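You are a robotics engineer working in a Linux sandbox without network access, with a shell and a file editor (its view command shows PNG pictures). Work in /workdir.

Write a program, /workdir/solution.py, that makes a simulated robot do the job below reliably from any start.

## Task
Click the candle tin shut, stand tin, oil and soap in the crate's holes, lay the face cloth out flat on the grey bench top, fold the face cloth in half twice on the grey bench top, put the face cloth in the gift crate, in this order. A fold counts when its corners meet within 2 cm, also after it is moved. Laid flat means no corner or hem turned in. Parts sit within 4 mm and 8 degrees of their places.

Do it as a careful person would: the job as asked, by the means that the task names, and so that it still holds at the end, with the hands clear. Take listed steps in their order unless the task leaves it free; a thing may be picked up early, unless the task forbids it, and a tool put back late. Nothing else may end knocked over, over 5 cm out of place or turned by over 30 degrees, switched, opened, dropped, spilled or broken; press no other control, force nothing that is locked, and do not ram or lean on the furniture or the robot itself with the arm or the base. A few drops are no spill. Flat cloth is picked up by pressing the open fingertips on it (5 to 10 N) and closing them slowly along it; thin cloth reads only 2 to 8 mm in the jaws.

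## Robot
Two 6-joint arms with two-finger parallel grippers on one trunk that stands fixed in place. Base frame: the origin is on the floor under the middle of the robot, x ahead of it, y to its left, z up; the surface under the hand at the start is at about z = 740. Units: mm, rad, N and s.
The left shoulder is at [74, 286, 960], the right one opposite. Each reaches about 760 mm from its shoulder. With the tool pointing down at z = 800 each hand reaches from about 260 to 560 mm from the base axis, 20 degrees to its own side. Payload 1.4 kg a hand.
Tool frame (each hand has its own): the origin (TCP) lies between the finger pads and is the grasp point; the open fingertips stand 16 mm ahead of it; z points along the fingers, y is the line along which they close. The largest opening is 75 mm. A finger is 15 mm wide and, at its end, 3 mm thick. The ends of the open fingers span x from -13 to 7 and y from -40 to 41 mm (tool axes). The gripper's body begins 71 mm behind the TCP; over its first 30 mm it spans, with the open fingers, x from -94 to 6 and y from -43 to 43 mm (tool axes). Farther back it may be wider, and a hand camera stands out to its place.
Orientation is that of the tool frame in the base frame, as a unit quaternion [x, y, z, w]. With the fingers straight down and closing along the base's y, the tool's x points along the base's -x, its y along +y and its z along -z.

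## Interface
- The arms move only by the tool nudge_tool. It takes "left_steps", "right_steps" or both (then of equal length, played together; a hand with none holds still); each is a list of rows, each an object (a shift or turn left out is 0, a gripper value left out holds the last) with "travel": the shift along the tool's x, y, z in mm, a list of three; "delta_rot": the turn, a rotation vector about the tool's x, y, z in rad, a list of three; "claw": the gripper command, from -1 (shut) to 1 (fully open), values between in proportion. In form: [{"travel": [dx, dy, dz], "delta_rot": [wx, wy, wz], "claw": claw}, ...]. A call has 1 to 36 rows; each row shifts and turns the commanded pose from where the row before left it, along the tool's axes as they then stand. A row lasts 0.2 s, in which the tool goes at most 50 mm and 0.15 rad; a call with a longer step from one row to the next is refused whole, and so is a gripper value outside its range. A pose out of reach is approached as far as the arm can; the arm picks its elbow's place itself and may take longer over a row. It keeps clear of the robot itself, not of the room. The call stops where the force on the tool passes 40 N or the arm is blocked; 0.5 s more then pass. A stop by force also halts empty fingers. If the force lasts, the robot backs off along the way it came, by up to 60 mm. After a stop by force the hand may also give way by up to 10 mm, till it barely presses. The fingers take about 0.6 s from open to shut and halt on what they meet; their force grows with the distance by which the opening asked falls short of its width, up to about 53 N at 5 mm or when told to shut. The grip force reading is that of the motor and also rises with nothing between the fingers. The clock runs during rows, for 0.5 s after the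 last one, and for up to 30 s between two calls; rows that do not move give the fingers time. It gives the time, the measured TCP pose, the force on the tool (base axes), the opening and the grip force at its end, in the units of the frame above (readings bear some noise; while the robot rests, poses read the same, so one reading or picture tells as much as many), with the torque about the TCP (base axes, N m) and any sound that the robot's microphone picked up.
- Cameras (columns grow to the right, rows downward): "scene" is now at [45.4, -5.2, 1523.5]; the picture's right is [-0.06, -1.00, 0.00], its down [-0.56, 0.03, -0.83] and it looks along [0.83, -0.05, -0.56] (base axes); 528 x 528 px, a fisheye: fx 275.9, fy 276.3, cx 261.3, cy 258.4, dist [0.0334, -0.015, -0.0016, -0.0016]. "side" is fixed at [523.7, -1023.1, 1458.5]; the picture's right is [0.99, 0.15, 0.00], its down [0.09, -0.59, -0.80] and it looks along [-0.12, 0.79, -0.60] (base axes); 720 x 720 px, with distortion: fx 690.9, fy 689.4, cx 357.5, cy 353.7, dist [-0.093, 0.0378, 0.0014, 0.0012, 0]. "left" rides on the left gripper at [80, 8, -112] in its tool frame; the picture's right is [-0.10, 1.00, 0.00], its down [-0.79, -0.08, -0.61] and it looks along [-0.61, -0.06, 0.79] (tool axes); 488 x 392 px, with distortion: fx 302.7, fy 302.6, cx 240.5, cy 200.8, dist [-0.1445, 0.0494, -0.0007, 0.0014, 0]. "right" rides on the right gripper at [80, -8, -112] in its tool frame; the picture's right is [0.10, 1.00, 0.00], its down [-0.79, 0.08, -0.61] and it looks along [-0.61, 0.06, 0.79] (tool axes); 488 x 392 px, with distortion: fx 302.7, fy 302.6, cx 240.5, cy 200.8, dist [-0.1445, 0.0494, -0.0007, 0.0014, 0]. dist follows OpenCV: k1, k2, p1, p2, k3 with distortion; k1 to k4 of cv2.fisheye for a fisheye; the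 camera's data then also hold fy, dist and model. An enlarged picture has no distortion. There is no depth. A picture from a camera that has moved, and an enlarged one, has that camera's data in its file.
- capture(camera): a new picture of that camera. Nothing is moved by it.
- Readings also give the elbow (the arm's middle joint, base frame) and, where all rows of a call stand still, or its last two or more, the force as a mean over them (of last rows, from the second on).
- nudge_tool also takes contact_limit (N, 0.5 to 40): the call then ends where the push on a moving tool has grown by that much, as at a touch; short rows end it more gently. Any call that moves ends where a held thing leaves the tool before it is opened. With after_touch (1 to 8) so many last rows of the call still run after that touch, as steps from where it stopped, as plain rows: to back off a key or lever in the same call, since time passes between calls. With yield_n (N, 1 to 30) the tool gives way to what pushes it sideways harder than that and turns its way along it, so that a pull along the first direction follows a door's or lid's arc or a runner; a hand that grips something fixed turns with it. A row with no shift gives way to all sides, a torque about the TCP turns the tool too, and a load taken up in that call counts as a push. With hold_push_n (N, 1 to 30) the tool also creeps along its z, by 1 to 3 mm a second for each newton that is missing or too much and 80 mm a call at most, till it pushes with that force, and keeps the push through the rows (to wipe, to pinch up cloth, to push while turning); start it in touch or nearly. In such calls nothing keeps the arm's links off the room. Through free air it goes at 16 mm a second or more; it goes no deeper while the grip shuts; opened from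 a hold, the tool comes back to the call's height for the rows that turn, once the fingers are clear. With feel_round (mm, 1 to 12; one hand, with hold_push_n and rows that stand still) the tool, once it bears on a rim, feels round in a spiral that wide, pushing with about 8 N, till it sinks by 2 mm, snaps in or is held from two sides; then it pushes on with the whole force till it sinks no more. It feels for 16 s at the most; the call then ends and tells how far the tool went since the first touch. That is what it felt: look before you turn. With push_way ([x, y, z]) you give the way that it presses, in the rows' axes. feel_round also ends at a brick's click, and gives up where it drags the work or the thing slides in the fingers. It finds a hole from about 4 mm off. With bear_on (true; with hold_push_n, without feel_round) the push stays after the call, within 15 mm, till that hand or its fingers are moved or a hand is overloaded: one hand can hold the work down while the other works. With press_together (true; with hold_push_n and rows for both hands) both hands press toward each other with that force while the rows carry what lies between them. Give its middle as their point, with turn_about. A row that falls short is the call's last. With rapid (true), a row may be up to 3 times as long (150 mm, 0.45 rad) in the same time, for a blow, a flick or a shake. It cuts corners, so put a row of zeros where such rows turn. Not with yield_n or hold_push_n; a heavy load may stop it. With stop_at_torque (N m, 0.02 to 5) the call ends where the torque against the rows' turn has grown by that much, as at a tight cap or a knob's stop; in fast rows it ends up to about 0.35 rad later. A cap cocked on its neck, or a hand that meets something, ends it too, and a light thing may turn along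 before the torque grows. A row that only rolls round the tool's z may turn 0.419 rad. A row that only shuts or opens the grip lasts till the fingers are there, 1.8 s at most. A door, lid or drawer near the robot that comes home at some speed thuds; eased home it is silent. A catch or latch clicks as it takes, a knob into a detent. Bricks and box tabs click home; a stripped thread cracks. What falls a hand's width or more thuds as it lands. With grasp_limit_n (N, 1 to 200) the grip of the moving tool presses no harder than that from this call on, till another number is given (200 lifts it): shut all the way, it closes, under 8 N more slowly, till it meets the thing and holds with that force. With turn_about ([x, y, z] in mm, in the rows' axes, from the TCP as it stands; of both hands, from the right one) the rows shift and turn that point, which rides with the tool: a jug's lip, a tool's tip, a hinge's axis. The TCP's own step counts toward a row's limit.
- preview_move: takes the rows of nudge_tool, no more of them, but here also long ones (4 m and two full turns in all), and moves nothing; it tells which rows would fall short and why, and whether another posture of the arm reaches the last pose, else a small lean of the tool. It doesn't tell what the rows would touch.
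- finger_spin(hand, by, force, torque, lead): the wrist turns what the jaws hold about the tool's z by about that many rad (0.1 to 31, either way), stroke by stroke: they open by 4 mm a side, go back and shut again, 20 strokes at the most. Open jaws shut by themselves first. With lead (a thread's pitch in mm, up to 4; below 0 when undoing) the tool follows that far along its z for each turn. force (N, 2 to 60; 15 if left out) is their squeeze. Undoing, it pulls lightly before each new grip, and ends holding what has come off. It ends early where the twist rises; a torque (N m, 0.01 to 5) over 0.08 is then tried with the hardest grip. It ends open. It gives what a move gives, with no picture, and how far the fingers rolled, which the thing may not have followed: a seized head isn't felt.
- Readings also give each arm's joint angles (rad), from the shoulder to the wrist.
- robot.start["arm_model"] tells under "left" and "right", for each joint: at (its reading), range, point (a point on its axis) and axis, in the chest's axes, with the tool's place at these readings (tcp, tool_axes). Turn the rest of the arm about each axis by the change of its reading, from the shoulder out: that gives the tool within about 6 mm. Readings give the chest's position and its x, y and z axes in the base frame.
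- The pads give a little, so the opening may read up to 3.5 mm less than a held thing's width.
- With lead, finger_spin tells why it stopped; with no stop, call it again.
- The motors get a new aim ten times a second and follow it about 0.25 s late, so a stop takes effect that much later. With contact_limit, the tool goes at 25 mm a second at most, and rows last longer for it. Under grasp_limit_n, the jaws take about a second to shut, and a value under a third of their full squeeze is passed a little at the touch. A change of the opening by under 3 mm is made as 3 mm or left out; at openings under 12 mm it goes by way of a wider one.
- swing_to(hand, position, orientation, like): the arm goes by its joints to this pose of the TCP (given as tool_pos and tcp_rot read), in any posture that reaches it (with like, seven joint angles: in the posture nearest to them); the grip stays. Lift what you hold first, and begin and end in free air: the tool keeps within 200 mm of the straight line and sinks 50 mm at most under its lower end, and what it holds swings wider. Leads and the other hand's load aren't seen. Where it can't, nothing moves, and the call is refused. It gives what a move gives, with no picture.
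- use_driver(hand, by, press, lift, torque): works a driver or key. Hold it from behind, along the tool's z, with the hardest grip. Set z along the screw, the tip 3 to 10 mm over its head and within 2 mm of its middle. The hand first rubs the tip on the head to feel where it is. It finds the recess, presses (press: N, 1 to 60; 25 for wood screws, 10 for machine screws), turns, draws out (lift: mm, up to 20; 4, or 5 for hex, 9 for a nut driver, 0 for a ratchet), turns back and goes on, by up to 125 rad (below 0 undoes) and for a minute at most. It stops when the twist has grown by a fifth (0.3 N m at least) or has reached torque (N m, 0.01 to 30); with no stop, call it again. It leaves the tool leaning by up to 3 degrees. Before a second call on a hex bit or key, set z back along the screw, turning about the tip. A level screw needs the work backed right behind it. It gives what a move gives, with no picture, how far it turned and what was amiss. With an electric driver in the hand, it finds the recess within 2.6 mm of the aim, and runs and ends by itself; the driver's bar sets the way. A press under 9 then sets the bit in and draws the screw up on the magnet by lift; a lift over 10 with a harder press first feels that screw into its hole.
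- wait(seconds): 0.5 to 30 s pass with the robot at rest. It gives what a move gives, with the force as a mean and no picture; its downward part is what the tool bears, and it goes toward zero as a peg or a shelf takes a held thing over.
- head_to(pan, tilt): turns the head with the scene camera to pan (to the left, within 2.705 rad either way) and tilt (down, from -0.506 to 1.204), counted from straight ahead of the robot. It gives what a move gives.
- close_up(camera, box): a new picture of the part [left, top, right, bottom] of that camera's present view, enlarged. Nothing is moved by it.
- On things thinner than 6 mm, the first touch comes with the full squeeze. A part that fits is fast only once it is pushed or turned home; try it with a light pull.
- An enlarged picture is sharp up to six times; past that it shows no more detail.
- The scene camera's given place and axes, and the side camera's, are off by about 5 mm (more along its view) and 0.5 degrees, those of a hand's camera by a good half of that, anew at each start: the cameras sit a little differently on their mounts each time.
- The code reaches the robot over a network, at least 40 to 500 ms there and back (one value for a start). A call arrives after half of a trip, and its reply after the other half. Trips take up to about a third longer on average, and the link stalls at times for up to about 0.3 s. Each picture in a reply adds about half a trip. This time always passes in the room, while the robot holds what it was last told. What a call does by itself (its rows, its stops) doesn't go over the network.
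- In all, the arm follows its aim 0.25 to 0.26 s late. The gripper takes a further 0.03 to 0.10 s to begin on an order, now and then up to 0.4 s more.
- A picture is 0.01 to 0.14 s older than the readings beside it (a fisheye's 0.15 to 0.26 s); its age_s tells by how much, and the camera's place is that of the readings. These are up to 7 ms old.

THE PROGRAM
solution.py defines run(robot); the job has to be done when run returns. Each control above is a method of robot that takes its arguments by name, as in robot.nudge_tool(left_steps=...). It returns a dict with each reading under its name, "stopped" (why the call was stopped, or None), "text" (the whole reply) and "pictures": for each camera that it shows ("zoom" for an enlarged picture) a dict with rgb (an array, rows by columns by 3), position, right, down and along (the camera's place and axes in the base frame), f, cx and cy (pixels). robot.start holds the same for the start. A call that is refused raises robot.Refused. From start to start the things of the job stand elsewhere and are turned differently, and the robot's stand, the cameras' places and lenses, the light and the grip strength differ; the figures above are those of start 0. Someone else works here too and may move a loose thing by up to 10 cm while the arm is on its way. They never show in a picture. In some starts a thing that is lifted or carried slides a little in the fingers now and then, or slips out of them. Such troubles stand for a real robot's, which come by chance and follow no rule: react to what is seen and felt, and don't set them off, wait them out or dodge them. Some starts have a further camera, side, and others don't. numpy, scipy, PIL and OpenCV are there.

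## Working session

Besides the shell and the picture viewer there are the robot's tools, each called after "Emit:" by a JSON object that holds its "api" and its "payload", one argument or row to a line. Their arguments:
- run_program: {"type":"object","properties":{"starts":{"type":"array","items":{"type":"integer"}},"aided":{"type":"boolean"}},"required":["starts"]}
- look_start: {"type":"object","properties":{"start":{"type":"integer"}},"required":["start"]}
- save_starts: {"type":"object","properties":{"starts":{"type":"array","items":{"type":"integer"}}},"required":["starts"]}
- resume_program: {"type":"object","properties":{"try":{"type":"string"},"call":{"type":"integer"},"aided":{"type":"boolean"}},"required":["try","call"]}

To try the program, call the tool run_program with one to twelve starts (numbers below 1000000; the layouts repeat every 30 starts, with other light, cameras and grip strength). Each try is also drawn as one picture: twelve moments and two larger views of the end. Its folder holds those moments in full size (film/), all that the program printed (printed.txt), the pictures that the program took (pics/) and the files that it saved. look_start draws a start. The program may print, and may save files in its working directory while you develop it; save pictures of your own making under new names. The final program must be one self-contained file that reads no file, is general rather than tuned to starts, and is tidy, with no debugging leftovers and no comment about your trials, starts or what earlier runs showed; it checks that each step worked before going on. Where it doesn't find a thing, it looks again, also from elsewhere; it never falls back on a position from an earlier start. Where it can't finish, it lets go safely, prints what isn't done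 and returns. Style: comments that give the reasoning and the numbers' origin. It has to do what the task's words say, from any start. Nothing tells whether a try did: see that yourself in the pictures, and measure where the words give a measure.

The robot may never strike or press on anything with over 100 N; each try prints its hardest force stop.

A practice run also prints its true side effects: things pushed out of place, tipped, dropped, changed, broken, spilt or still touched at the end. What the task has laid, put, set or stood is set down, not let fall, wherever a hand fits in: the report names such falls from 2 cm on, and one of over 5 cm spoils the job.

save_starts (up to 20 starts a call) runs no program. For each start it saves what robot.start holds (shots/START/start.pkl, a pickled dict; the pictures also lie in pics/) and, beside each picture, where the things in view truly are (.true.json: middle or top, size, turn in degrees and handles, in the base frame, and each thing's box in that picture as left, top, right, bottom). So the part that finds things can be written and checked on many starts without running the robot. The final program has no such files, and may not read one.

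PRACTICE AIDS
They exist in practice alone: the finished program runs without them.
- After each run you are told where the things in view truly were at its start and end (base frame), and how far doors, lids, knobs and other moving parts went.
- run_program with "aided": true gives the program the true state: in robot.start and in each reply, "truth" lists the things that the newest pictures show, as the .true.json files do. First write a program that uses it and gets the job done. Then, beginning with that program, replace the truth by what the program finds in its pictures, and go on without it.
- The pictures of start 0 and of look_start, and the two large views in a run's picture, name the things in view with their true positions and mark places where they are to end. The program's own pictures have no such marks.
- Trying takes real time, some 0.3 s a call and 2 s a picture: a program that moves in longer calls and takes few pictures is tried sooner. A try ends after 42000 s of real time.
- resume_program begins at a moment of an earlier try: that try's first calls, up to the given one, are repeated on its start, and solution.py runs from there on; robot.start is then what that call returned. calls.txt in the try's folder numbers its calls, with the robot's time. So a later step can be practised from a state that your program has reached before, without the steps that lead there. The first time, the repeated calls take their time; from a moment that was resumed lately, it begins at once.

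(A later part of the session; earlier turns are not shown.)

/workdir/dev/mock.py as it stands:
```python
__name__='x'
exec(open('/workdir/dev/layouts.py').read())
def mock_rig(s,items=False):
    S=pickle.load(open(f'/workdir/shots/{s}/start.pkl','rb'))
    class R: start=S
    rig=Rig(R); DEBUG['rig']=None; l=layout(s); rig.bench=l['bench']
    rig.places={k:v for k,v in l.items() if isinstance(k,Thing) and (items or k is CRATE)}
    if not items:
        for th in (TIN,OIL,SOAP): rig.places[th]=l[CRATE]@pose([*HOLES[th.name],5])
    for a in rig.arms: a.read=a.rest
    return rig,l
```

```bash
cd /workdir; cat src/50_placing.py src/52_crate.py
```

```text
# -------------------------------------------------- moving the small things
# How high on each thing the fingertips reach. On the tin and the bottle they stay above the
# crate's rim when these stand in their holes, and on the soap above the block.
GRIP_HEIGHT = {LID: 2.5, OPEN_TIN: 20.0, TIN: 38.0, OIL: 36.0, SOAP: 20.5}
TILTS = np.array([0, 0.15, 0.3, 0.42, 0.54, 0.65, 0.75, 0.84, 0.92, 1.0])
SQUEEZE = 45.0                      # holds against a push of about 22 N
IN_HAND = np.array([3, 3, 3, 0.02, 0.03, 0.03])     # how a thing may shift in the fingers

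# The arm, its TCP's pose in the thing's frame as it takes it and as it sets it down, and the target.
Transfer = namedtuple("Transfer", "arm take give target cost")


def grips_on(thing, askew=False):
    """TCP poses in a thing's frame, by tilt and azimuth, with the lowest part of the fingertips on
    its axis. A cube that is taken askew turns its faces to the jaws as they shut."""
    azimuths = np.arange(4) * np.pi / 2 if thing.square and not askew else np.arange(24) * np.pi / 12
    R = tool(azimuths, TILTS[:, None])
    edge = np.minimum(TILTS / 0.7, 0.7)[:, None, None]
    return pose(UP * (GRIP_HEIGHT[thing] + 6 * (1 - edge) * abs(R[..., 2:, 0])) - FINGERTIP * R[..., 2] - 6 * edge * R[..., 0], R)


def backed(T, by, up=0.0):
    """A hand's pose drawn back along its fingers, and raised."""
    return shifted(T, up * UP - by * T[..., :3, 2])


def hovering(T, thing):
    """The pose from which a hand looks at a thing before it takes it at T."""
    return backed(T, thing.height - GRIP_HEIGHT[thing] + 32, 12)


def grip_costs(rig, arm, T, opening, but):
    """What it costs to have a hand at the poses T, and a little above and behind; infinite where
    the arm doesn't reach or touches something."""
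    slack = np.minimum(arm.slack(T), np.minimum(arm.slack(backed(T, 0, 35)), arm.slack(backed(T, 55, 25))))
    cost, within = np.full(slack.shape, np.inf), slack > 0.04
    if within.any():
        hand, T = hand_spheres(arm.side, opening), T[within]
        solids = rig.things(but) + rig.cloth + [rig.wall()]
        room = np.min([rig.room(arm, T, opening, rig.other(arm).rest, solids),
                       gap(moved_spheres(backed(T, 30, 8), hand), solids),
                       arm.leeway(backed(T, 0, 10)), arm.leeway(backed(T, 50, 12)),
                       gap(moved_spheres(T, hand[hand[:, 2] < -20]), rig.furniture()) - 2], 0)
        cost[within] = np.where(room > 1.5, np.maximum(10 - room, 0) / 20 + 1.5 * np.maximum(0.3 - slack[within], 0), np.inf)
    return cost


def plan_transfer(rig, thing, targets, costs=(0.0,), start=None, askew=False, most_tilt=1.0):
    """The cheapest Transfer of a thing, from its place or from `start`, to one of the targets, or
    None. An upright hand is the stiffest, so tilt costs."""
    takes, gives, plans = grips_on(thing, askew), grips_on(thing), []
    start, width = rig.places[thing] if start is None else start, 2 * thing.radius
    for arm in rig.arms:
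        taking = grip_costs(rig, arm, start @ takes, min(width * (1 + 0.35 * askew) + 14, WIDE_OPEN), [thing])
        taking += np.where(abs((start @ takes)[..., 2, 1]) < 0.1, 0, np.inf)        # the jaws stay level
        if askew:
            taking += np.array([0, 0.1, 0.4, np.inf, 0.4, 0.1] * 4)
        for target, extra in zip(targets, costs) if np.isfinite(taking.min()) else ():
            giving = grip_costs(rig, arm, target @ gives, width + 7, [thing] + [OPEN_TIN] * (thing is LID))
            total = np.where(TILTS <= most_tilt, TILTS, np.inf) + taking.min(1) + giving.min(1) + extra
            k = np.argmin(total)
            plans.append(Transfer(arm, takes[k, np.argmin(taking[k])], gives[k, np.argmin(giving[k])], target, total[k]))
    return min([plan for plan in plans if np.isfinite(plan.cost)], key=lambda plan: plan.cost, default=None)


def plan_move(rig, thing, towards, avoid=()):
    """A Transfer of a thing to a free spot of the bench, in the head's sight and near a point."""
    grid = np.stack(np.meshgrid(*[np.arange(50 - half, half - 45, 25) for half in BENCH]), -1).reshape(-1, 2)
    spots = apply(rig.bench, at_height(grid, 10))
    room = distance(spots, rig.things(but=[thing]) + rig.cloth + list(avoid)) - thing.radius
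    costs = norm(spots[:, :2] - towards[:2]) / 300 + np.maximum(60 - room, 0) / 50
    costs += np.maximum(np.min([norm((spots - arm_base(side))[:, :2]) for side in (1, -1)], 0) - 450, 0) / 150
    best = [k for k in np.argsort(costs) if room[k] > 22 and distance(spots[k] + 120 * UP, OWN_BODY) > 90][:60:6]
    targets = [standing(spots[k], bearing(spots[k] - arm_base(np.sign(spots[k, 1]) or 1))) for k in best]
    return plan_transfer(rig, thing, targets, costs[best]) or thing.square and plan_transfer(
        rig, thing, targets, costs[best], askew=True) or None


def settle(rig, arm, T, **options):
    """Goes to a pose, and then takes out what the soft joints have left."""
    return rig.move({arm: T}, 20, **options) or norm((T - arm.T)[:3, 3]) > 0.4 and rig.move({arm: T})


def take(rig, thing, plan):
    """Looks at a thing from just above, grips it and lifts it."""
    arm, width, known = plan.arm, 2 * thing.radius, rig.places[thing]
    opening = min(width * (1.35 if thing.square else 1) + 16, WIDE_OPEN)
    rig.travel({arm: hovering(known @ plan.take, thing), rig.other(arm): rig.other(arm).rest}, WIDE_OPEN)
    fit = locate(rig, rig.hand_close_view(arm, apply(known, thing.middle), 75), thing, [known], 20, 4, 0.42)
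    if fit is None or norm((fit.T - known)[:3, 3]) > 16:
        del rig.places[thing]
        raise Trouble(f"the {thing.name} is not where it was")
    rig.places[thing] = T = fit.T if thing.square or lean_of(known) > 0.6 else pose(fit.T[:3, 3], known[:3, :3])
    rig.move({arm: backed(T @ plan.take, thing.height - GRIP_HEIGHT[thing] + 8, 3)}, 20, opening)
    if settle(rig, arm, T @ plan.take, contact_limit=8):
        rig.move({arm: hovering(T @ plan.take, thing)}, 20)
        raise Trouble(f"the fingers met something on their way to the {thing.name}")
    rig.still([arm], [-1, None], grasp_limit_n=SQUEEZE)
    log("gripped", thing.name, arm.opening, "off", (inv(arm.T) @ T @ plan.take)[:3, 3], arm.force)  #D
    if abs(arm.opening + 1.5 - width) > 4:
        release(rig, arm, thing)
        raise Trouble(f"the {thing.name} is not squarely in the fingers")
    # The jaws centre it, and its own turn no longer matters: it counts as held the way it is to be set down.
    arm.held, arm.grip = thing, inv(arm.T) @ rig.places.pop(thing) @ plan.take @ inv(plan.give)
    arm.grip[1, 3] = 0.0
    arm.grip[:3, :3] = plan.give[:3, :3].T
    rig.move({arm: [backed(arm.T, 0, 10), backed(arm.T, 15, 35)]}, 15)
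    check_hold(rig, arm)


def release(rig, arm, thing):
    """Opens the fingers just clear of a thing and draws them back."""
    arm.held = None
    rig.still([arm], [claw_for(max(arm.opening + 1.5, 2 * thing.radius) + 7), None], grasp_limit_n=200)
    T = arm.T
    if rig.move({arm: [backed(T, 12, 8), hovering(T, thing)]}, 15):
        rig.move({arm: backed(T, 12, thing.height + 15)}, 15)


def check_hold(rig, arm):
    """Measures how the thing sits in the fingers, where it may have slid or swung."""
    thing, T = arm.held, arm.T @ arm.grip
    if arm.opening < 2 * thing.radius - 6:
        raise Trouble(f"the {thing.name} slipped out of the fingers")
    view = rig.hand_close_view(arm, apply(T, thing.middle), 62)
    if thing is LID and OPEN_TIN in rig.places:     # copper before copper shows no outline
        view.screens += [apply(rig.places[OPEN_TIN], 1.15 * hull) for hull in OPEN_TIN.hulls]
    evidence, spread = evidence_for(rig, view, thing), IN_HAND * (1, 1, 1, 1, 1, thing.square)
    fit = max([fit_edges(view, thing, T, spread, (), None, 2.5), fit_edges(view, thing, T, spread, (), evidence, 13),
               fit_edges(view, thing, T, spread * (3, 1, 3, 1, 5, 1), (), evidence, 20)],
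              key=lambda fit: fit.share - 0.015 * norm((fit.T - T)[:3, 3]) - lean_of(inv(T) @ fit.T))
    log("hold", thing.name, fit.share, "shift", (fit.T - T)[:3, 3], "lean", np.degrees(lean_of(fit.T)), np.sqrt(np.diag(fit.covariance))[:3])  #D
    if fit.share > 0.35:
        arm.grip = inv(arm.T) @ fit.T


def sight_base(rig, arm, base, spot, guess=np.eye(4)):
    """Measures the crate or the open tin from close by. Gives the small move from where it is known
    to be to where this hand sees it, for which `guess` is a first try, and how well that fits."""
    known, others = rig.places[base], rig.things(but=[base]) + rig.cloth * (arm.held is None)
    view = rig.hand_close_view(arm, spot, 130 if base is CRATE else 60)
    view.screens += arm.held.bodies(arm.T @ arm.grip) if arm.held else []
    if base is CRATE:
        fit = max([fit_edges(view, base, snap_edges(view, base, guess @ known, others, reach), PLACED, others, None, 4)
                   for reach in (5, 10, 20)], key=lambda fit: fit.share - 0.01 * norm((fit.T - guess @ known)[:3, 3]))
    else:
        fit = locate(rig, view, base, [known], 14, 3)
    if fit is None:
        return guess, 0.0
    seen = fit.T if base is CRATE else pose(fit.T[:3, 3], known[:3, :3])
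    log("seat", base.name, fit.share, "shift", apply(seen @ inv(known), spot) - spot, np.degrees([yaw_of(fit.T) - yaw_of(known), lean_of(fit.T)]))  #D
    return seen @ inv(known), fit.share


def leading(T, push):
    """The aim at which a hand stays at T while it pushes straight down with so many newtons. Its
    wrist is soft, so a tilted hand would else shove the work away along its fingers."""
    lead = 2.3 * push * T[..., 2:3, 2] * T[..., :3, 2] * (1, 1, 0)
    return pose(T[..., :3, 3] + lead, rotmat(np.cross(lead, UP) / 240) @ T[..., :3, :3])


def push_down(rig, arm, push, rows, before=0.0):
    """Lowers a hand till it pushes with a force, or changes its push from what it was before."""
    T = arm.T
    track = between(T, leading(T, push - before), 4)[np.minimum(np.arange(rows), 3)]
    rig.play({arm: track}, hold_push_n=push, push_way=downward([arm]))
    log("pushed", push, (arm.T - T)[:3, 3], arm.force, rig.heard)  #D


def set_down(rig, arm, target):
    """Stands the held thing on the bench and lets go."""
    thing = arm.held
    rig.travel({arm: backed(target @ inv(arm.grip), 10, 30)})
    check_hold(rig, arm)
    rig.move({arm: backed(target @ inv(arm.grip), 0, 9)}, 10, contact_limit=12)
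    push_down(rig, arm, 2.0, 7)
    rig.places[thing] = standing((arm.T @ arm.grip)[:2, 3], yaw_of(arm.T @ arm.grip))
    release(rig, arm, thing)


def give_up_hold(rig, arm, back):
    """After trouble: puts what the hand still holds back at the place that it came from."""
    if arm.held and arm.opening > 2 * arm.held.radius - 6:
        rig.move({arm: backed(arm.T, 10, 25)}, 12)
        set_down(rig, arm, back)
    elif arm.held:
        arm.held = None
        rig.still([arm], [1, None], grasp_limit_n=200)


def carry_to(rig, thing, plan, deliver):
    """Takes a thing and has `deliver` set it down; if that fails it is put back, wholly on the bench."""
    inside = np.r_[BENCH - thing.radius - 6, 0]
    spot = apply(rig.bench, np.clip(apply(inv(rig.bench), rig.places[thing][:3, 3]), -inside, inside))
    back = standing(spot[:2], yaw_of(rig.places[thing] @ plan.take @ inv(plan.give)))
    log("transfer", thing.name, plan.arm.name, fmt(rig.places[thing] @ plan.take), "->", fmt(plan.target @ plan.give), plan.cost)  #D
    try:
        take(rig, thing, plan)
        deliver(rig, plan.arm, plan.target)
    finally:
        give_up_hold(rig, plan.arm, back)


def move_thing(rig, thing, towards, avoid=()):
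    """Moves a thing nearer to a point; or, if no hand gets at it, one of its neighbours away from it."""
    place = rig.places[thing]
    gaps = {other: norm((T - place)[:2, 3]) for other, T in rig.places.items() if other is not CRATE and not is_seated(rig, other)}
    for other in sorted(gaps, key=gaps.get):
        around = [solid(place, z=(-10, 100), radius=125)] * (other is not thing)
        plan = gaps[other] < 140 and plan_move(rig, other, towards, list(avoid) + around)
        if plan:
            return carry_to(rig, other, plan, set_down)
    raise NoWay(f"no hand can move the {thing.name}")


def entries(rig, arm, target, mouth):
    """Ways into a seat whose mouth lies so far above the target, the easiest first. Its play is
    under 1 mm, less than the arm's error. So the thing is tipped, and its low edge is let down 4 mm
    clear of the rim, swept against it, righted, and eased off it again. The soft wrist takes up
    what the sweep goes too far. The arm errs most along its reach, so that is the way to sweep."""
    thing, ways = arm.held, []
    slant, outward = np.sqrt(2) if thing.square else 1.0, bearing(target[:3, 3] - arm_base(arm.side))
    reach, tip = slant * thing.radius, 0.21 if thing is OIL else 0.16
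    corners = yaw_of(target) + np.pi / 4 + np.arange(4) * np.pi / 2
    for angle in corners if thing.square else outward + np.arange(8) * np.pi / 4:
        low = at_height(heading(angle), 0)
        sweep = -low if thing is LID else low       # a lid goes round its neck
        keys = [(-4 * slant, 4, tip), (8, 4, tip), (6, 4, 0), (-5, 4, 0), (0, 4, 0), (-4, -6, tip), (0, -8, tip)]
        way = np.array([pose(target[:3, 3] + reach * low + out * sweep + (mouth + up) * UP, rotmat(lean * np.cross(UP, low)))
                        @ pose(-reach * low, target[:3, :3]) @ inv(arm.grip) for out, up, lean in keys])
        hand = moved_spheres(way, hand_spheres(arm.side, arm.opening))
        room = min(gap(hand, rig.things(but=[OPEN_TIN]) + rig.furniture()).min(), arm.leeway(way).min() + 2, 6)
        ease = min(room / 6, arm.slack(way).min() / 0.12)
        if ease > 0:
            ways.append((ease + 0.3 * np.cos(2 * (angle - outward)) + 0.05 * sweep[:2] @ heading(outward), way[:5]))
    ways.sort(key=lambda pair: -pair[0])
    return [way for _, way in ways[:4]] or [backed(target @ inv(arm.grip), 0, mouth + 4)[None].repeat(5, 0)]


def put_in(rig, arm, base, target, mouth):
    """Sets the held thing into its seat on the crate or the open tin. Both are measured in the same
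    hand's pictures, so that the arm's errors drop out. The joints have some play, so a correction
    is checked by another look. Gives the target as seen."""
    spot = target[:3, 3] if base is CRATE else apply(rig.places[base], base.middle)
    for attempt in range(4):
        over = backed(target @ inv(arm.grip), 45, mouth + 10)
        if attempt:
            rig.move({arm: [backed(arm.T, 0, 24), over]}, 15)
        else:
            rig.travel({arm: over})
        check_hold(rig, arm)
        shift, share = sight_base(rig, arm, base, spot)
        if share < 0.45:
            raise Trouble(f"the {base.name} is not where it was")
        seen = shift @ target
        ways = entries(rig, arm, seen, mouth)
        way = ways[attempt % len(ways)]
        rig.move({arm: [backed(way[0], 4, 14), way[0]]}, 12)
        for _ in range(3 * (base is CRATE)):
            better, fit = sight_base(rig, arm, base, spot, shift)
            if fit < min(share - 0.08, 0.72):       # from so near, too little of the crate may show
                break
            way, seen = better @ target @ inv(seen) @ way, better @ target
            aside = at_height(heading(bearing(way[0, :3, 3] - arm_base(arm.side)) + np.pi / 2), 0)
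            miss = (way[0] - arm.T)[:3, 3] @ aside
            log("  aim", (way[0] - arm.T)[:3, 3], miss)  #D
            if abs(miss) < 1.3:
                break
            rig.move({arm: shifted(arm.T, miss * aside)})
        way = leading(shifted(way, UP * (arm.T - way[0])[2, 3]), 3.0)
        keys = [arm.T, *way[[0, 0, 1, 2, 3, 4, 4]]]
        track = np.concatenate([between(A, B, n) for A, B, n in zip(keys, keys[1:], (1, 4, 7, 5, 8, 3, 3))])
        rig.play({arm: track}, hold_push_n=3.0, push_way=downward([arm]))
        log("entered", arm.held.name, len(ways), np.degrees(tool_angles(way[0, :3, :3]) - tool_angles(way[-1, :3, :3])), (arm.T @ arm.grip - seen)[:3, 3], np.degrees(lean_of(arm.T @ arm.grip)), arm.force)  #D
        if (arm.T @ arm.grip - seen)[2, 3] < 7:
            return seen
    raise Trouble(f"the {arm.held.name} did not go into its place")


def insert(rig, arm, target):
    """Stands the held thing in its hole, and looks that it is there."""
    thing = arm.held
    seen = put_in(rig, arm, CRATE, target, CRATE.BLOCK_TOP - CRATE.FLOOR)
    seen = shifted(seen, (arm.T @ arm.grip - seen)[:3, 3] * (1, 1, 0))      # the sweep may have dragged the crate
    release(rig, arm, thing)
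    view, others = rig.hand_close_view(arm, apply(seen, thing.middle), 62), rig.things(but=[CRATE])
    others += CRATE.solids(seen @ inv(target) @ rig.places[CRATE])
    fit = max([fit_edges(view, thing, seen, PLACED / 2, others, evidence, window)
               for evidence, window in ((None, 4), (evidence_for(rig, view, thing), 13))], key=lambda fit: fit.share)
    log("seated", thing.name, fit.share, (fit.T - seen)[:3, 3], np.degrees(lean_of(fit.T)))  #D
    if fit.share < 0.3 or norm((fit.T - seen)[:3, 3]) > 11:
        raise Trouble(f"the {thing.name} is not seen standing in its hole")
    rig.places[thing] = target


def push_home(rig, arm, before, pushes):
    """Pushes with one force after the other till a click is heard, and takes the push off again."""
    for push in pushes:
        if "snap" not in rig.heard:
            push_down(rig, arm, push, 10, before)
            before = push
    push_down(rig, arm, 1.0, 7, before)
    return "snap" in rig.heard


def put_lid_on(rig, arm, target):
    """Sets the held lid on the tin, and pushes it home as hard as the fingers hold it."""
    rig.heard = ""
    put_in(rig, arm, OPEN_TIN, target, OPEN_TIN.height - LID_SEAT)
    rig.lid_on, rig.tin_shut = True, push_home(rig, arm, 3.0, (11, 19))
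    rig.places[TIN] = rig.places.pop(OPEN_TIN)
    release(rig, arm, LID)


def press_lid(rig):
    """Presses the middle of the lid with the shut fingers, harder and harder, till it clicks."""
    known, presses = rig.places[TIN], shifted(grips_on(LID), UP * (TIN.height - GRIP_HEIGHT[LID]))
    costs = np.array([grip_costs(rig, arm, known @ presses, WIDE_OPEN, [TIN]) + TILTS[:, None] for arm in rig.arms])
    if not np.isfinite(costs.min()):
        raise NoWay("no hand can press on the lid")
    k, tilt, azimuth = np.unravel_index(np.argmin(costs), costs.shape)
    arm, press = rig.arms[k], presses[tilt, azimuth]
    rig.travel({arm: backed(known @ press, 25, 12), rig.other(arm): rig.other(arm).rest}, WIDE_OPEN)
    fit = locate(rig, rig.hand_close_view(arm, apply(known, TIN.middle), 75), TIN, [known], 20, 4)
    if fit is None:
        del rig.places[TIN]
        raise Trouble("the tin is not where it was")
    T = pose(fit.T[:3, 3], known[:3, :3]) @ press
    rig.move({arm: backed(T, 0, 12)}, 20, 0.0, rest=2)
    push_down(rig, arm, 4.0, 8)
    rig.tin_shut = push_home(rig, arm, 4.0, (19, 25, 30))
    rig.move({arm: [backed(T, 0, 14), backed(T, 25, 16)]}, 15)
    if not rig.tin_shut:
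        raise Trouble("the lid did not click")


# ------------------------------------------------------- sliding the crate
# Where the crate's holes or bay are out of reach, or it stands where the cloth is to be folded, a
# hand pinches its wall and slides it over the bench. At the end it is slid back.
WALL_OPENING = 19.0

Drag = namedtuple("Drag", "arm grip path blocking cloth_met cost")


def wall_grips():
    """TCP poses in the crate's frame with the jaws across a wall and the fingertips above the block."""
    x, y = CRATE.X - CRATE.WALL / 2, CRATE.Y - CRATE.WALL / 2
    spots = [((along * x, side * y), 0.0) for side in (1, -1) for along in (-0.8, -0.4, 0, 0.35, 0.78)]
    spots += [((side * x, along * y), np.pi / 2) for side in (1, -1) for along in (-0.72, -0.35, 0, 0.35, 0.72)]
    grips = [(at_height(xy, CRATE.BLOCK_TOP + 3), tool(line + way, tilt))
             for xy, line in spots for way in (0, np.pi) for tilt in (0, 0.3, 0.55, 0.75, 0.9)]
    return np.array([pose(tips - FINGERTIP * R[:, 2] + 6 * abs(R[2, 0]) * UP, R) for tips, R in grips])


def swept(path):
    return [solid(T, (-CRATE.X, CRATE.X), (-CRATE.Y, CRATE.Y), (-10, 100)) for T in path]


def overhang(rig, crates):
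    """How far the crate, at each of these poses, stands out beyond the bench's edges."""
    return (abs(apply(inv(rig.bench) @ crates, CRATE.hulls[0][:4])[..., :2]) - BENCH).max((-1, -2))


def cloth_points(rig):
    return np.array([at_height((x, y) + turn(2, yaw)[:2, :2] @ p, TABLE + 10) for x, y, yaw, a, b, *_ in rig.cloth
                     for p in along_loop(rectangle(a, b, 0)[:, :2], 25)[0]]).reshape(-1, 3)


def plan_drag(rig, goals, costs, clearing=np.inf):
    """The cheapest straight slide of the crate to one of the goals, or None. Loose things that it
    would meet cost extra, as they have to be moved first, and cloth on the bench costs `clearing`."""
    crate, grips = rig.places[CRATE], wall_grips()
    loose = [thing for thing in rig.places if thing is not CRATE and not is_seated(rig, thing)]
    cloth = cloth_points(rig)
    cloth = cloth[:0] if len(cloth) and distance(cloth.mean(0), swept([crate])) < 0 else cloth
    costs = costs + norm((goals - crate)[:, :3, 3]) / 500 + swerve(crate, goals) / 2
    costs = np.where(overhang(rig, goals) < max(overhang(rig, crate), -12) + 2, costs, np.inf)
    # The best grip is upright, away from the cloth, and near the line of the slide, where it bears the least twist.
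    handicap = 0.5 * np.arcsin(norm(grips[:, :2, 2]))
    handicap += 1.5 * (distance(at_height(fingertips(crate @ grips)[:, :2], TABLE + 10), rig.cloth + [rig.wall()]) < 14)
    choices = {}
    for arm in rig.arms:
        within = np.nonzero(np.minimum(arm.slack(crate @ grips), arm.slack(backed(crate @ grips, 25, 30))) > 0.04)[0]
        room = rig.room(arm, crate @ grips[within], WALL_OPENING, rig.other(arm).rest,
                        rig.things() + rig.cloth + [rig.wall()]) if len(within) else np.zeros(0)
        choices[arm] = within[room > 1.5]
    best = Drag(None, None, None, None, None, np.inf)
    for goal, cost in sorted(zip(goals, costs), key=lambda pair: pair[1])[:400]:
        if cost >= best.cost:
            break
        path = np.concatenate([crate[None], between(crate, goal, int(rows_needed(crate, goal, 30)) + 2)])

        def met(points, radius):
            return distance(points, swept(path[1:])) < np.minimum(distance(points, swept(path[:1])) - 2, radius + 25)

        blocking = [thing for thing in loose if met(apply(rig.places[thing], thing.middle), 1.3 * thing.radius)]
        cloth_met = met(cloth, 0).any()
        cost += 0.8 * len(blocking) + (clearing if cloth_met else 0)
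        for arm, ks in choices.items() if cost < best.cost else ():
            lever = abs(cross2(grips[ks, :2, 3], unit((inv(crate) @ goal)[:2, 3])))
            slack = arm.slack(path[:, None] @ grips[ks]).min(0)
            total = cost + handicap[ks] + lever / 300 + np.where(slack > 0.04, 0, np.inf)
            solids = rig.things(but=[thing for thing in rig.places if thing not in loose or thing in blocking])
            for k in np.argsort(total)[:4]:
                if total[k] < best.cost and rig.room(arm, path @ grips[ks[k]], WALL_OPENING, rig.other(arm).rest,
                                                     solids + [rig.wall()]).min() > 8:
                    best = Drag(arm, grips[ks[k]], path, blocking, cloth_met, total[k])
    return best if best.arm else None


def nearby_crates(rig):
    """Poses that the crate might be slid to, clear of the robot's shoulder plate above the bench."""
    rng, crate, n = np.random.default_rng(4), rig.places[CRATE], 8000
    size = rng.uniform(0.15, 1, n)
    crates = pose(crate[:3, 3] + at_height(rng.normal(0, 190, (n, 2)) * size[:, None], 0),
                  turn(2, yaw_of(crate) + rng.uniform(-1.3, 1.3, n) * size))
    rim = at_height(along_loop(CRATE.lines[0], 50)[0], 120)
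    return crates[(distance(apply(crates, rim), OWN_BODY).min(-1) > 45) & (overhang(rig, crates) < 30)]


def slide_crate(rig, goals, costs, clearing=np.inf):
    """Slides the crate to the best of the goals; if something is in the way, moves that instead."""
    drag = plan_drag(rig, goals, costs, clearing)
    if drag is None:
        raise NoWay("the crate cannot be slid to a better place")
    if drag.cloth_met:
        return clear_cloth(rig, swept(drag.path))
    if drag.blocking:
        return move_thing(rig, drag.blocking[0], rig.places[drag.blocking[0]][:3, 3], swept(drag.path))
    arm, crate = drag.arm, rig.places[CRATE]
    log("drag", arm.name, fmt(crate @ drag.grip), fmt(crate), "->", fmt(drag.path[-1]), drag.cost)  #D
    T = crate @ drag.grip
    rig.travel({arm: backed(T, 25, 30), rig.other(arm): rig.other(arm).rest}, WALL_OPENING)
    shift, share = sight_base(rig, arm, CRATE, fingertips(T))
    if share < 0.35:
        raise Trouble("the crate is not where it was")
    T = shifted(T, (shift @ T - T)[:3, 3] * (1, 1, 0))
    rig.crate_home = crate if rig.crate_home is None else rig.crate_home
    seated = [thing for thing in (TIN, OIL, SOAP) if is_seated(rig, thing)]
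    try:
        rig.move({arm: backed(T, 8, 14)}, 20)
        if settle(rig, arm, T, contact_limit=8):
            raise Trouble("the fingers met something at the crate's wall")
        rig.still([arm], [-1, None], grasp_limit_n=200)
        log("wall", arm.opening, arm.force)  #D
        if not 1.5 < arm.opening < CRATE.WALL + 3:
            raise Trouble("the crate's wall is not in the fingers")
        hold = inv(crate) @ arm.T
        rig.move({arm: drag.path[1:] @ hold}, 16)
        rig.move({arm: drag.path[-1] @ hold}, 16)
        log("dragged", arm.opening, arm.force, fmt(arm.T @ inv(hold)))  #D
        rig.places[CRATE] = standing((arm.T @ inv(hold))[:2, 3], yaw_of(arm.T @ inv(hold)))
        rig.places.update({thing: seat_of(rig, thing) for thing in seated})
    finally:
        rig.still([arm], [claw_for(WALL_OPENING), None])
        rig.move({arm: [backed(arm.T, 8, 18), backed(arm.T, 25, 35)]}, 15)


def beyond_reach(crates, points, reach):
    """By how much points of the crate, at each of its poses, are farther than `reach` from both arms."""
    spots = apply(crates, at_height(points, 0))[..., :2]
    return np.maximum(np.min([norm(spots - arm_base(side)[:2]) for side in (1, -1)], 0) - reach, 0).sum(-1)


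def restore_crate(rig):
    """Slides the crate back to well within the 5 cm and 30 degrees allowed."""
    for _ in range(7):
        with rig.attempt():
            look_round(rig, [])
            home, crate = rig.crate_home, rig.places[CRATE]
            if norm((crate - home)[:3, 3]) < 25 and swerve(home, crate) < 0.25:
                return
            goals = np.concatenate([between(crate, home, 30)[15:], nearby_crates(rig)])
            slide_crate(rig, goals, norm((goals - home)[:, :3, 3]) / 25 + 4 * swerve(home, goals))
    raise Trouble("the crate is not back in its place")
```

```bash
cd /workdir; cat /tmp/t1.py; cat dev/y1.py; cat dev/a2.py; ls runs/042_start318 runs/042_start318/dbg | head -40; tail -5 runs/042_start318/calls.txt | cut -c1-300; grep -n "40[0-3]\.[0-9]" runs/042_start318/calls.txt | head
```

```text
import sys; sys.path.insert(0,'/workdir/dev')
import sol; from sol import *
import pickle
def load(run,tag):
    sol.STATE=pickle.load(open(f'/workdir/runs/{run}/state_{tag}.pkl','rb'))
    class R: start={}
    rig=restore(R); DEBUG['rig']=None; return rig
def why(rig,thing):
    T=rig.places[thing]@grips_on(thing); op=min(2*thing.radius+14,75)
    for arm in rig.arms:
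        slack = np.minimum(arm.slack(T), np.minimum(arm.slack(backed(T, 0, 35)), arm.slack(backed(T, 55, 25))))
        print(arm.name,'slack best by tilt',slack.max(1).round(2).tolist(), 'direct', arm.slack(T).max(1).round(2).tolist())
        hand=hand_spheres(arm.side,op); solids=rig.things([thing])+rig.cloth+[rig.wall()]
        for k in range(len(TILTS)):
            for j in np.nonzero((slack[k]>0.04)&(abs(T[k,:,2,1])<.1))[0]:
                t=T[k,j]; body=arm.body(t,op)
                print('  ',k,j*15,'room %.0f own %.0f lee %.0f self %.0f | back %.0f lee %.0f %.0f'%(gap(body,solids),gap(body[4:],OWN_BODY),arm.leeway(t),gap_between(body[:3],body[12:]),gap(moved_spheres(backed(t,30,8),hand),solids),arm.leeway(backed(t,0,10)),arm.leeway(backed(t,50,12))))
if __name__=='__main__':
    np.set_printoptions(precision=2)
    rig=load('037_start66','filled'); print({k.name:v[:3,3] for k,v in rig.places.items()}); rig.cloth=[]; rig.places[OIL]=standing((211.5,-227.4),0); 
    import io,contextlib
    f=io.StringIO()
    with contextlib.redirect_stdout(f): why(rig,OIL)
    L=f.getvalue().splitlines(); i=[k for k,l in enumerate(L) if l.startswith('right')][0]; print('\n'.join(L[:4]+L[i:i+1]+L[i+1::3]))
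import sys,glob,pickle; sys.path.insert(0,'/workdir/dev')
from sol import *
def load(f):
    d=pickle.load(open(f,'rb'))
    if 'focal' in d:
        v=View.__new__(View); v.rgb=d['rgb'].astype(np.float32); v.shape=v.rgb.shape[:2]; v.size=np.array(v.rgb.shape[1::-1]); v.focal=d['focal']; v.centre=d['centre']; v.fisheye=False; v.radial=d['radial']; v.tangential=d['tangential']; v.T=d['T']; v.bench=d['bench']; v.screens=[]
    else: v=View(d,d['T'],d['bench'])
    return d,v
if __name__=='__main__':
  for r in sorted(glob.glob('/workdir/runs/026_start*')):
    A=sorted(glob.glob(r+'/dbg/*.pkl'))
    for i,a in enumerate(A):
        if 'f1_hand' in a and 'f1_hand' in A[i+1]:
            d0,v0=load(A[i-1]); dl,_=load(a); dr,_=load(A[i+1]); d1,v1=load(A[i+2])
            o=Outline(v0); cs=near_first(o); idx=[int(np.argmin(norm(d0['C'][:,:2]-q))) for q in cs]
            F=edge_frame(cs[3],cs[2]); L=lambda p:apply(inv(F),p)
            look=L(dl['C'][idx]); end=L(d1['C'][idx]); seen=L(at_height([dl['corner'],dr['corner']],740))
            o1=Outline(v1,2); q=L(at_height(near_first(o1),740)); rim=L(at_height(o1.rim,740))
            W=[end[k,0]-rim[abs(rim[:,1]-end[k,1]+25*np.sign(end[k,1]))<10,0].min() for k in (3,2)]
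            e=[end[0,0]-end[3,0],end[1,0]-end[2,0]]
            tips=L(np.array([fingertips(T) for T in dl['arms']]))
            print(r[-7:],'see err',ints(seen[:,:2]-look[[3,2],:2]),'bottom moved',ints((end-look)[[3,2],:2]),'hand at look',ints(tips[:,0]-look[[3,2],0]),'W',ints(W),'e',ints(e),'e+2W',ints(np.array(e)+2*np.array(W)))
def mark(rig,tag,**kw):
    DEBUG['marks']=DEBUG.get('marks',0)+1; checkpoint(rig,'%s%d'%(tag,DEBUG['marks']),idx=DEBUG.get('idx'),**kw)
def wrapped(name,after):
    f=globals()[name]
    def g(rig,*a):
        r=f(rig,*a); after(rig,r); return r
    globals()[name]=g
def seen1(rig,corners):
    ia,ib,ic,id_=DEBUG['idx']; C=true_corners(rig)
    if len(C): log('SEEN1',ints(corners-C[[ic,ib,ia,id_],:2]))
    mark(rig,'half',corners=corners)
wrapped('survey',lambda rig,r:mark(rig,'cal')); wrapped('fill_crate',lambda rig,r:(mark(rig,'filled'),log('FILLED',wall())))
wrapped('lay_flat',lambda rig,r:mark(rig,'flat')); wrapped('fold_once',seen1); wrapped('fold_again',lambda rig,r:mark(rig,'quarter',stack=tuple(r[0])))
wrapped('stow',lambda rig,r:mark(rig,'stowed',stack=tuple(r))); wrapped('make_room',lambda rig,r:(DEBUG.pop('frame',0),log('CYCLE',wall())))
_fo=fold_once
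def fold_once(rig,o):
    try: return _fo(rig,o)
    finally: trace(rig,'after')
_pack=pack_cloth
def pack_cloth(rig):
    try:
        while True:
            _pack(rig); C=true_corners(rig)[:,:2]; log('ACCEPTED',norm(C[:,None]-C).max() if len(C) else -1,wall())
            if wall()>4800: break
    except Timeout: log('TIMEOUT')
    DEBUG['wall']+=1500
DEBUG['wall']=7200; DEBUG['side']=1
_log=log
def log(*a):
    _log(*a)
    if a[0]=='trouble' and isinstance(a[1],str):
        DEBUG['bugs']=DEBUG.get('bugs',0)+1
        if DEBUG['bugs']>=3: DEBUG['wall']=0
runs/042_start318:
calls.txt
dbg
film
film.png
log.txt
pics
printed.txt
solution.py
state_cal1.pkl
state_filled2.pkl

runs/042_start318/dbg:
001_bench.jpg
002_crate.jpg
003_crate.jpg
004_crate.jpg
005_crate.jpg
006_crate.jpg
007_crate.jpg
008_crate.jpg
009_crate.jpg
010_crate.jpg
011_crate.jpg
012_crate.jpg
013_crate.jpg
014_crate.jpg
015_bench.jpg
016_crate.jpg
017_oil.jpg
018_soap.jpg
019_soap.jpg
020_open_tin.jpg
021_lid.jpg
022_lid.jpg
023_lid.jpg
024_lid.jpg
025_lid.jpg
026_lid.jpg
027_lid.jpg
528 1235.8 s close_up
529 1236.3 s capture
530 1236.8 s close_up
531 1237.4 s capture
532 1239.2 s nudge_tool
237:237 402.3 s nudge_tool
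238:238 403.5 s wait
239:239 403.6 s capture
240:240 403.8 s close_up
```

```bash
cd /workdir; cat src/60_cloth_moves.py
```

```text
# ------------------------------------------------------ carrying the cloth
# Most work on the cloth is one kind of move: pinch it, lift it, and draw it down onto a site.
# The pinches ride in a frame whose x points from them to the cloth's body.

# Its place in that frame, at the start and once the cloth hangs, the hand's possible orientations
# in it (each with a cost), and the opening to begin with: 30 mm gathers one layer, 60 mm all.
Pinch = namedtuple("Pinch", "at spread grips opening")
Hold = namedtuple("Hold", "pinch R")
HOVER = 75.0
WALL_ROOM = 33.0                    # at a carry's end, for correcting the aim and letting go
GRIPPED = 1.2                       # empty jaws read under 1 mm, cloth 2 mm or more
QUARTER = np.pi / 2


def closing_along(line, cost=0.0):
    return [(tool(line + QUARTER), cost), (tool(line - QUARTER), cost)]


def tilted_along(line):
    """Grips whose jaws close along a line, at several tilts; the carry keeps the one it begins with."""
    return [(tool(line + way, tilt), 0.4 * abs(tilt)) for way in (QUARTER, -QUARTER) for tilt in (0, 0.25, 0.5, 0.7)]


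def fingertips(T):
    return T[..., :3, 3] + FINGERTIP * T[..., :3, 2]


def reaching(arm, tips, R, free=1.0, swing=0.0, step=0.04):
    """Poses with the fingertips at `tips`, swung outward from the orientation R as the reach needs
    (else by `swing`), and their cost, which is infinite out of reach. Unless `free`, the jaws stay
    level, and the arm keeps 20 mm of its stretch in hand, so that it can push."""
    hinge, jaws = at_height(heading(bearing(tips - arm_base(arm.side)) - np.pi / 2), 0), R[..., 1]
    level = jaws * (jaws * hinge).sum(-1, keepdims=True)
    swings = np.arange(-0.32, 1.3, step)
    R = rotmat(unit(level + np.asarray(free)[..., None] * (hinge - level))[..., None, :] * swings[:, None]) @ R[..., None, :, :]
    T = pose(tips[..., None, :] - FINGERTIP * R[..., 2] + 6 * abs(R[..., 2:, 0]) * UP, R)      # the tip is 12 mm wide
    lowest = apply(T, [(100, 0, -105), (-94, 45, -56), (-94, -45, -56)])[..., 2].min(-1)     # camera and body
    bent = arm.joints(T)[..., 2] > 0.8 - 0.22 * np.asarray(free)[..., None]
    cost = abs(swings - np.asarray(swing)[..., None])
    cost = np.where((arm.slack(T) > 0.1) & bent & (lowest > TABLE + 18), cost, np.inf)
    return np.take_along_axis(T, cost.argmin(-1)[..., None, None, None], -3)[..., 0, :, :], cost.min(-1)


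def stations(frame, rows):
    """Poses in a frame, from rows of x and height, and perhaps yaw and y."""
    x, height, yaw, y = np.array([tuple(row) + (0, 0)[:4 - len(row)] for row in rows], float).T
    return frame[..., None, :, :] @ pose(np.c_[x, y, height], turn(2, yaw))


def course(start, lift, site, lay):
    """Frames in small steps up from the start and down onto the site, and how many lead up to over the site."""
    keys = np.concatenate([stations(start, lift), stations(site, lay)])
    pieces = [between(A, B, int(rows_needed(A, B, 22)) + 1) for A, B in zip(keys, keys[1:])]
    return np.concatenate(pieces), sum(map(len, pieces[:len(lift)]))


def holding(arm, frames, at, R, free=1.0, swing=0.0, step=0.04):
    """The poses and costs of a hand that rides in the frames."""
    tips = (frames @ np.concatenate([at_height(at, 0), np.ones(np.shape(at)[:-1] + (1,))], -1)[..., None])[..., :3, 0]
    swing = swing * np.minimum((tips[..., 2] - TABLE) / 250, 1)
    return reaching(arm, tips, frames[..., :3, :3] @ R, free, swing, step)


def downward(arms):
    """Straight down in the tools' axes, as a way to push. Two hands share one."""
    return unit(-sum(arm.T[2, :3] for arm in arms)).tolist()


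def closing(arms):
    """Gripper commands that shut the fingers slowly, by 5 mm a row."""
    return [claw_for(w) for w in np.r_[np.arange(max(arm.opening for arm in arms) - 5, 8, -5), 0]]


def free_sites(rig, footprint, run, around, clearance=22, but=(), avoid=()):
    """Frames, many with the middle of `footprint` near the point `around`, in which that lies on the
    bench, clear of its edges, of the things and of the robot's shoulder plate, which would hide it,
    and of the solids to `avoid`. `run` are points that the hanging cloth passes."""
    rng, n = np.random.default_rng(2), 24000
    middles = around + rng.normal(0, 1, (n, 2)) * rng.uniform(40, 240, (n, 1))
    sites = standing(middles, rng.uniform(-np.pi, np.pi, n)) @ pose(at_height(-np.mean(footprint, 0), 0))
    sites = sites[np.min([norm(sites[:, :2, 3] - arm_base(side)[:2]) for side in (1, -1)], 0) < 720]
    for points, edge in ((footprint, 14), (run, -25)):
        sites = sites[(BENCH - abs(apply(inv(rig.bench) @ sites, at_height(points, 0))[..., :2])).min((1, 2)) > edge]
    for points, plate, solids in ((footprint, 45, rig.things(but) + list(avoid)), (run, 25, rig.things(but))):
        spots = apply(sites, at_height(np.vstack([points, along_loop(np.array(points, float), 30)[0]]), 10))
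        sites = sites[((distance(spots + 120 * UP, OWN_BODY) > plate)
                       & (distance(spots, [rig.wall()]) > 22) & (distance(spots, solids) > clearance)).all(-1)]
    return sites[:2500]


class Carry:
    """A planned move of the cloth: which hand holds where, and the poses that it goes through."""

    def __init__(self, rig, holds, start, lift, site, lay, swing=0.0):
        self.rig, self.holds, self.start, self.site = rig, holds, start, site
        self.frames, self.top = course(start, [(0, 8)] + lift, site, lay)
        progress = np.clip(np.arange(len(self.frames)) / self.top, 0, 1)[:, None]
        free = np.maximum.accumulate(np.clip((self.frames[:, 2, 3] - TABLE - 15) / 60, 0, 1))
        self.tracks, self.down, self.feasible = {}, {}, True
        for arm, (pinch, R) in holds.items():
            at = pinch.at + progress ** 3 * np.subtract(pinch.spread, pinch.at)
            self.tracks[arm], cost = holding(arm, self.frames, at, R, free, swing)
            # Hands that lean towards each other come in from their own sides.
            at = pinch.at - np.outer([40, 15, 0], R[:2, 2])
            self.down[arm], reach = holding(arm, stations(start, [(0, HOVER), (0, 35), (0, 0)]), at, R,
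                                            np.array([1, 0.3, 0]))
            self.feasible &= np.isfinite(cost.sum() + reach.sum())

    def clear(self):
        """Whether the arms keep clear of everything but the bench and the crate's floor."""
        rig = self.rig
        solids = [s for s in rig.things() if s[-1] > TABLE + CRATE.FLOOR + 1] + [rig.wall()]
        ways = {arm: np.concatenate([self.down[arm], self.tracks[arm][::2], self.tracks[arm][-1:]]) for arm in self.holds}
        for arm, way in ways.items():
            other = rig.other(arm)
            beside = ways.get(other, np.broadcast_to(other.rest, way.shape))
            if rig.room(arm, way, self.holds[arm].pinch.opening, beside, solids).min() < 7:
                return False
            if gap(arm.body(way[-1]), [rig.wall()]) < WALL_ROOM:
                return False
        return True

    def gather(self, arms, settle, push):
        """Presses the open fingertips on the cloth and closes them along it, as the task says."""
        for _ in range(4):          # cloth that slips under a fingertip may end the call early
            reply = self.rig.still(arms, [None] * settle + closing(arms), push_way=downward(arms), hold_push_n=push)
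            if reply["stopped"]: log("   gather stop:", reply["stopped"][:100], [fmt(a.T) for a in arms])  #D
            if max(norm(fingertips(arm.T) - fingertips(self.down[arm][2])) for arm in arms) > 32:
                raise Trouble("the fingertips slid off their spot on the cloth")
            if not reply["stopped"]:
                return
            settle = 0

    def pinch(self):
        """Hands that push the same way pinch together. A miss is tried again, a little wider and firmer."""
        rig, arms = self.rig, list(self.holds)
        for attempt in range(3):
            opening = min(self.holds[arms[0]].pinch.opening + 5 * attempt, WIDE_OPEN)
            rig.move({arm: [self.down[arm][1], shifted(self.down[arm][2], UP * (5 + opening / 7))] for arm in arms},
                     16, opening)
            trace(rig, "down")  #D
            settle, push = (5, 8) if opening < 50 else (8, 9)
            alike = norm(arms[0].T[2, :3] - arms[-1].T[2, :3]) < 0.35
            for group in [arms] if alike else [[arm] for arm in arms]:
                self.gather(group, settle, push + attempt)
            for arm in arms:  #D
                log("pinch", attempt, opening, arm.name, fmt(arm.T), "off", fingertips(arm.T) - fingertips(self.down[arm][2]), "w", arm.opening, arm.force)  #D
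            arms = [arm for arm in arms if arm.opening < GRIPPED]
            if not arms:
                return
            rig.move({arm: shifted(arm.T, UP * 15) for arm in arms}, 10)
        raise Trouble("the cloth could not be pinched")

    def follow(self, first, last):
        """Goes along a part of the tracks; after a stop, on from the nearest pose. Cloth that one
        hand loses early is put back, so that it keeps its shape."""
        for _ in range(4):
            stopped = self.rig.move({arm: track[first:last] for arm, track in self.tracks.items()}, 30)
            first += np.argmin(sum(norm(track[first:last, :3, 3] - arm.T[:3, 3]) for arm, track in self.tracks.items()))
            lost = [arm.opening < GRIPPED for arm in self.holds]
            if any(lost) and first < self.top:
                self.rig.move({arm: track[first::-1] for arm, track in self.tracks.items()}, 30)
            if all(lost) or any(lost) and first < self.top:
                raise Trouble("the cloth slipped out")
            if not stopped:
                return
        raise Trouble("the cloth could not be carried on")

    def let_go(self, drift=(0, 0, 0), opening=36.0):
        """Opens the fingers while they drift on, apart and up, which draws out what the pinches had gathered."""
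        rig, tracks = self.rig, {}
        for arm in self.holds:
            outward = unit(arm.T[:3, 3] - rig.other(arm).T[:3, 3]) * (1, 1, 0) * (len(self.holds) - 1)
            by = np.array(drift) @ [self.site[:3, 0], outward, UP] + UP * abs(arm.T[2, 1]) * opening / 2
            keys = [arm.T]
            for tips in fingertips(arm.T) + np.array([by, by + 20 * UP, by + HOVER * UP + 20 * outward]):
                T, cost = reaching(arm, tips, keys[-1][:3, :3])
                T = shifted(T, tips - fingertips(T))
                keys.append(T if cost < 0.35 and min(gap(arm.body(T), [rig.wall()]), arm.leeway(T)) > 5 else keys[-1])
            tracks[arm] = np.concatenate([between(A, B, n) for A, B, n in zip(keys, keys[1:], (6, 3, 4))])
        rig.play(tracks, [claw_for(w) for w in np.linspace(max(arm.opening for arm in tracks) + 5, opening, 5)])

    def press_open(self):
        """Opens the fingers wide while they press lightly, which flattens a thick ridge."""
        rig, (arm,) = self.rig, self.holds
        claws = [claw_for(w) for w in np.arange(arm.opening + 5, WIDE_OPEN + 4, 4)]
        rig.still([arm], [None] * 4 + claws + [None] * 2, hold_push_n=3.0, push_way=downward([arm]))
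        trace(rig, "opened")  #D
        rig.move({arm: [shifted(arm.T, 30 * UP), backed(arm.T, 20, 60)]}, 25, WIDE_OPEN)

    def run(self, aim=None):
        """Does all but let go. `aim` is asked over the site by how much each hand's way down has to be shifted."""
        self.rig.travel({arm: self.down[arm][0] if arm in self.holds else arm.rest for arm in self.rig.arms},
                        max(hold.pinch.opening for hold in self.holds.values()))
        try:
            self.pinch()
            trace(self.rig, "pinched")  #D
            self.follow(0, 5)       # a poor pinch fails on the first centimetres
            if aim:
                self.follow(5, self.top)
                trace(self.rig, "hung")  #D
                ramp = np.clip((np.arange(len(self.frames)) + 1 - self.top) / 3, 0, 1)[:, None]
                self.tracks = {arm: shifted(self.tracks[arm], ramp * at_height(by, 0)) for arm, by in aim().items()}
            self.follow(self.top if aim else 5, None)
            trace(self.rig, "laid")  #D
        except Trouble:
            self.let_go()
            raise
        return self


def plan_carry(rig, start, pinches, lift, sites, costs, lay, swing=0.0):
    """The cheapest clear Carry, or None. `lift` is its way up from the frame `start`, `lay` its way
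    down onto one of the sites, each of which has a cost of its own."""
    near, far = stations(start, [(0, 0), lift[-1]]), stations(sites, [lay[0], lay[-1]])
    plans = []
    for arms in permutations(rig.arms, len(pinches)):
        choices = []
        for arm, pinch in zip(arms, pinches):
            options = []
            for R, penalty in pinch.grips:
                first = holding(arm, near, pinch.at, R, np.array([0, 1]), swing)[1]
                if np.isfinite(first.sum()):
                    last = holding(arm, far, pinch.spread, R, 1.0, swing, 0.16)[1]
                    options.append((Hold(pinch, R), penalty + first[0] + last @ (0.3, 1)))
            choices.append(options)
        for chosen in product(*choices):
            total = costs + sum(cost for _, cost in chosen)
            if len(arms) == 2:      # the left hand stays on the left, or nearly
                left = np.sign(arms[0].side * pinches[0].at[1])
                across = np.minimum(left * sites[:, 1, 1], left * start[1, 1])
                total = total + np.where(across < -0.35, np.inf, np.maximum(-across, 0))
            best = np.argsort(total)[:np.isfinite(total).sum()]
            plans += [(total[i], dict(zip(arms, [hold for hold, _ in chosen])), sites[i])
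                      for i in best[[k * k for k in range(10) if k * k < len(best)]]]
    for total, holds, site in sorted(plans, key=lambda plan: plan[0])[:60]:
        carry = Carry(rig, holds, start, lift, site, lay, swing)
        if carry.feasible and carry.clear():
            carry.cost = total
            return carry


def cheapest(plans):
    return min(filter(None, plans), key=lambda carry: carry.cost, default=None)


def stroke(rig, spot, by, level, push=2.5):
    """Slides the cloth, whose top lies `level` above the bench, with the tips of the shut fingers."""
    tips = at_height([spot, spot, spot + by, spot + by], TABLE + level + np.array([55, 3, 3, 55]))
    solids, plans = rig.things() + [rig.wall()], []
    for arm, off, tilt in product(rig.arms, np.arange(-1.5, 1.6, 0.3), (0, 0.2, 0.4, 0.55, 0.7)):
        way, cost = reaching(arm, tips, tool(bearing(tips[0] - arm_base(arm.side)) + off, tilt), np.array([1, 0, 0, 1]))
        if np.isfinite(cost.sum()) and cost[1:3].max() < 0.03:
            room = rig.room(arm, way, 0.0, rig.other(arm).rest, solids).min()
            if room > 2:
                plans.append((tilt + abs(off) / 20 - min(room, 10) / 30, arm, way))
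    if not plans:
        raise Trouble("no hand can stroke the cloth there")
    _, arm, way = min(plans, key=lambda plan: plan[0])
    rig.travel({arm: way[0], rig.other(arm): rig.other(arm).rest}, 0.0)
    rig.move({arm: way[1]}, 16)
    push_down(rig, arm, push, 7)
    end = shifted(arm.T, at_height(by, 0))
    rig.play({arm: np.concatenate([between(arm.T, end, int(norm(by) / 4) + 2), [end]])},
             hold_push_n=push, push_way=downward([arm]))
    log("stroke", arm.name, fmt(way[1]), "by", by, "went", fingertips(arm.T) - tips[1], arm.force)  #D
    trace(rig, "pushed")  #D
    rig.move({arm: [shifted(arm.T, UP * 15), way[3]]}, 15)
```

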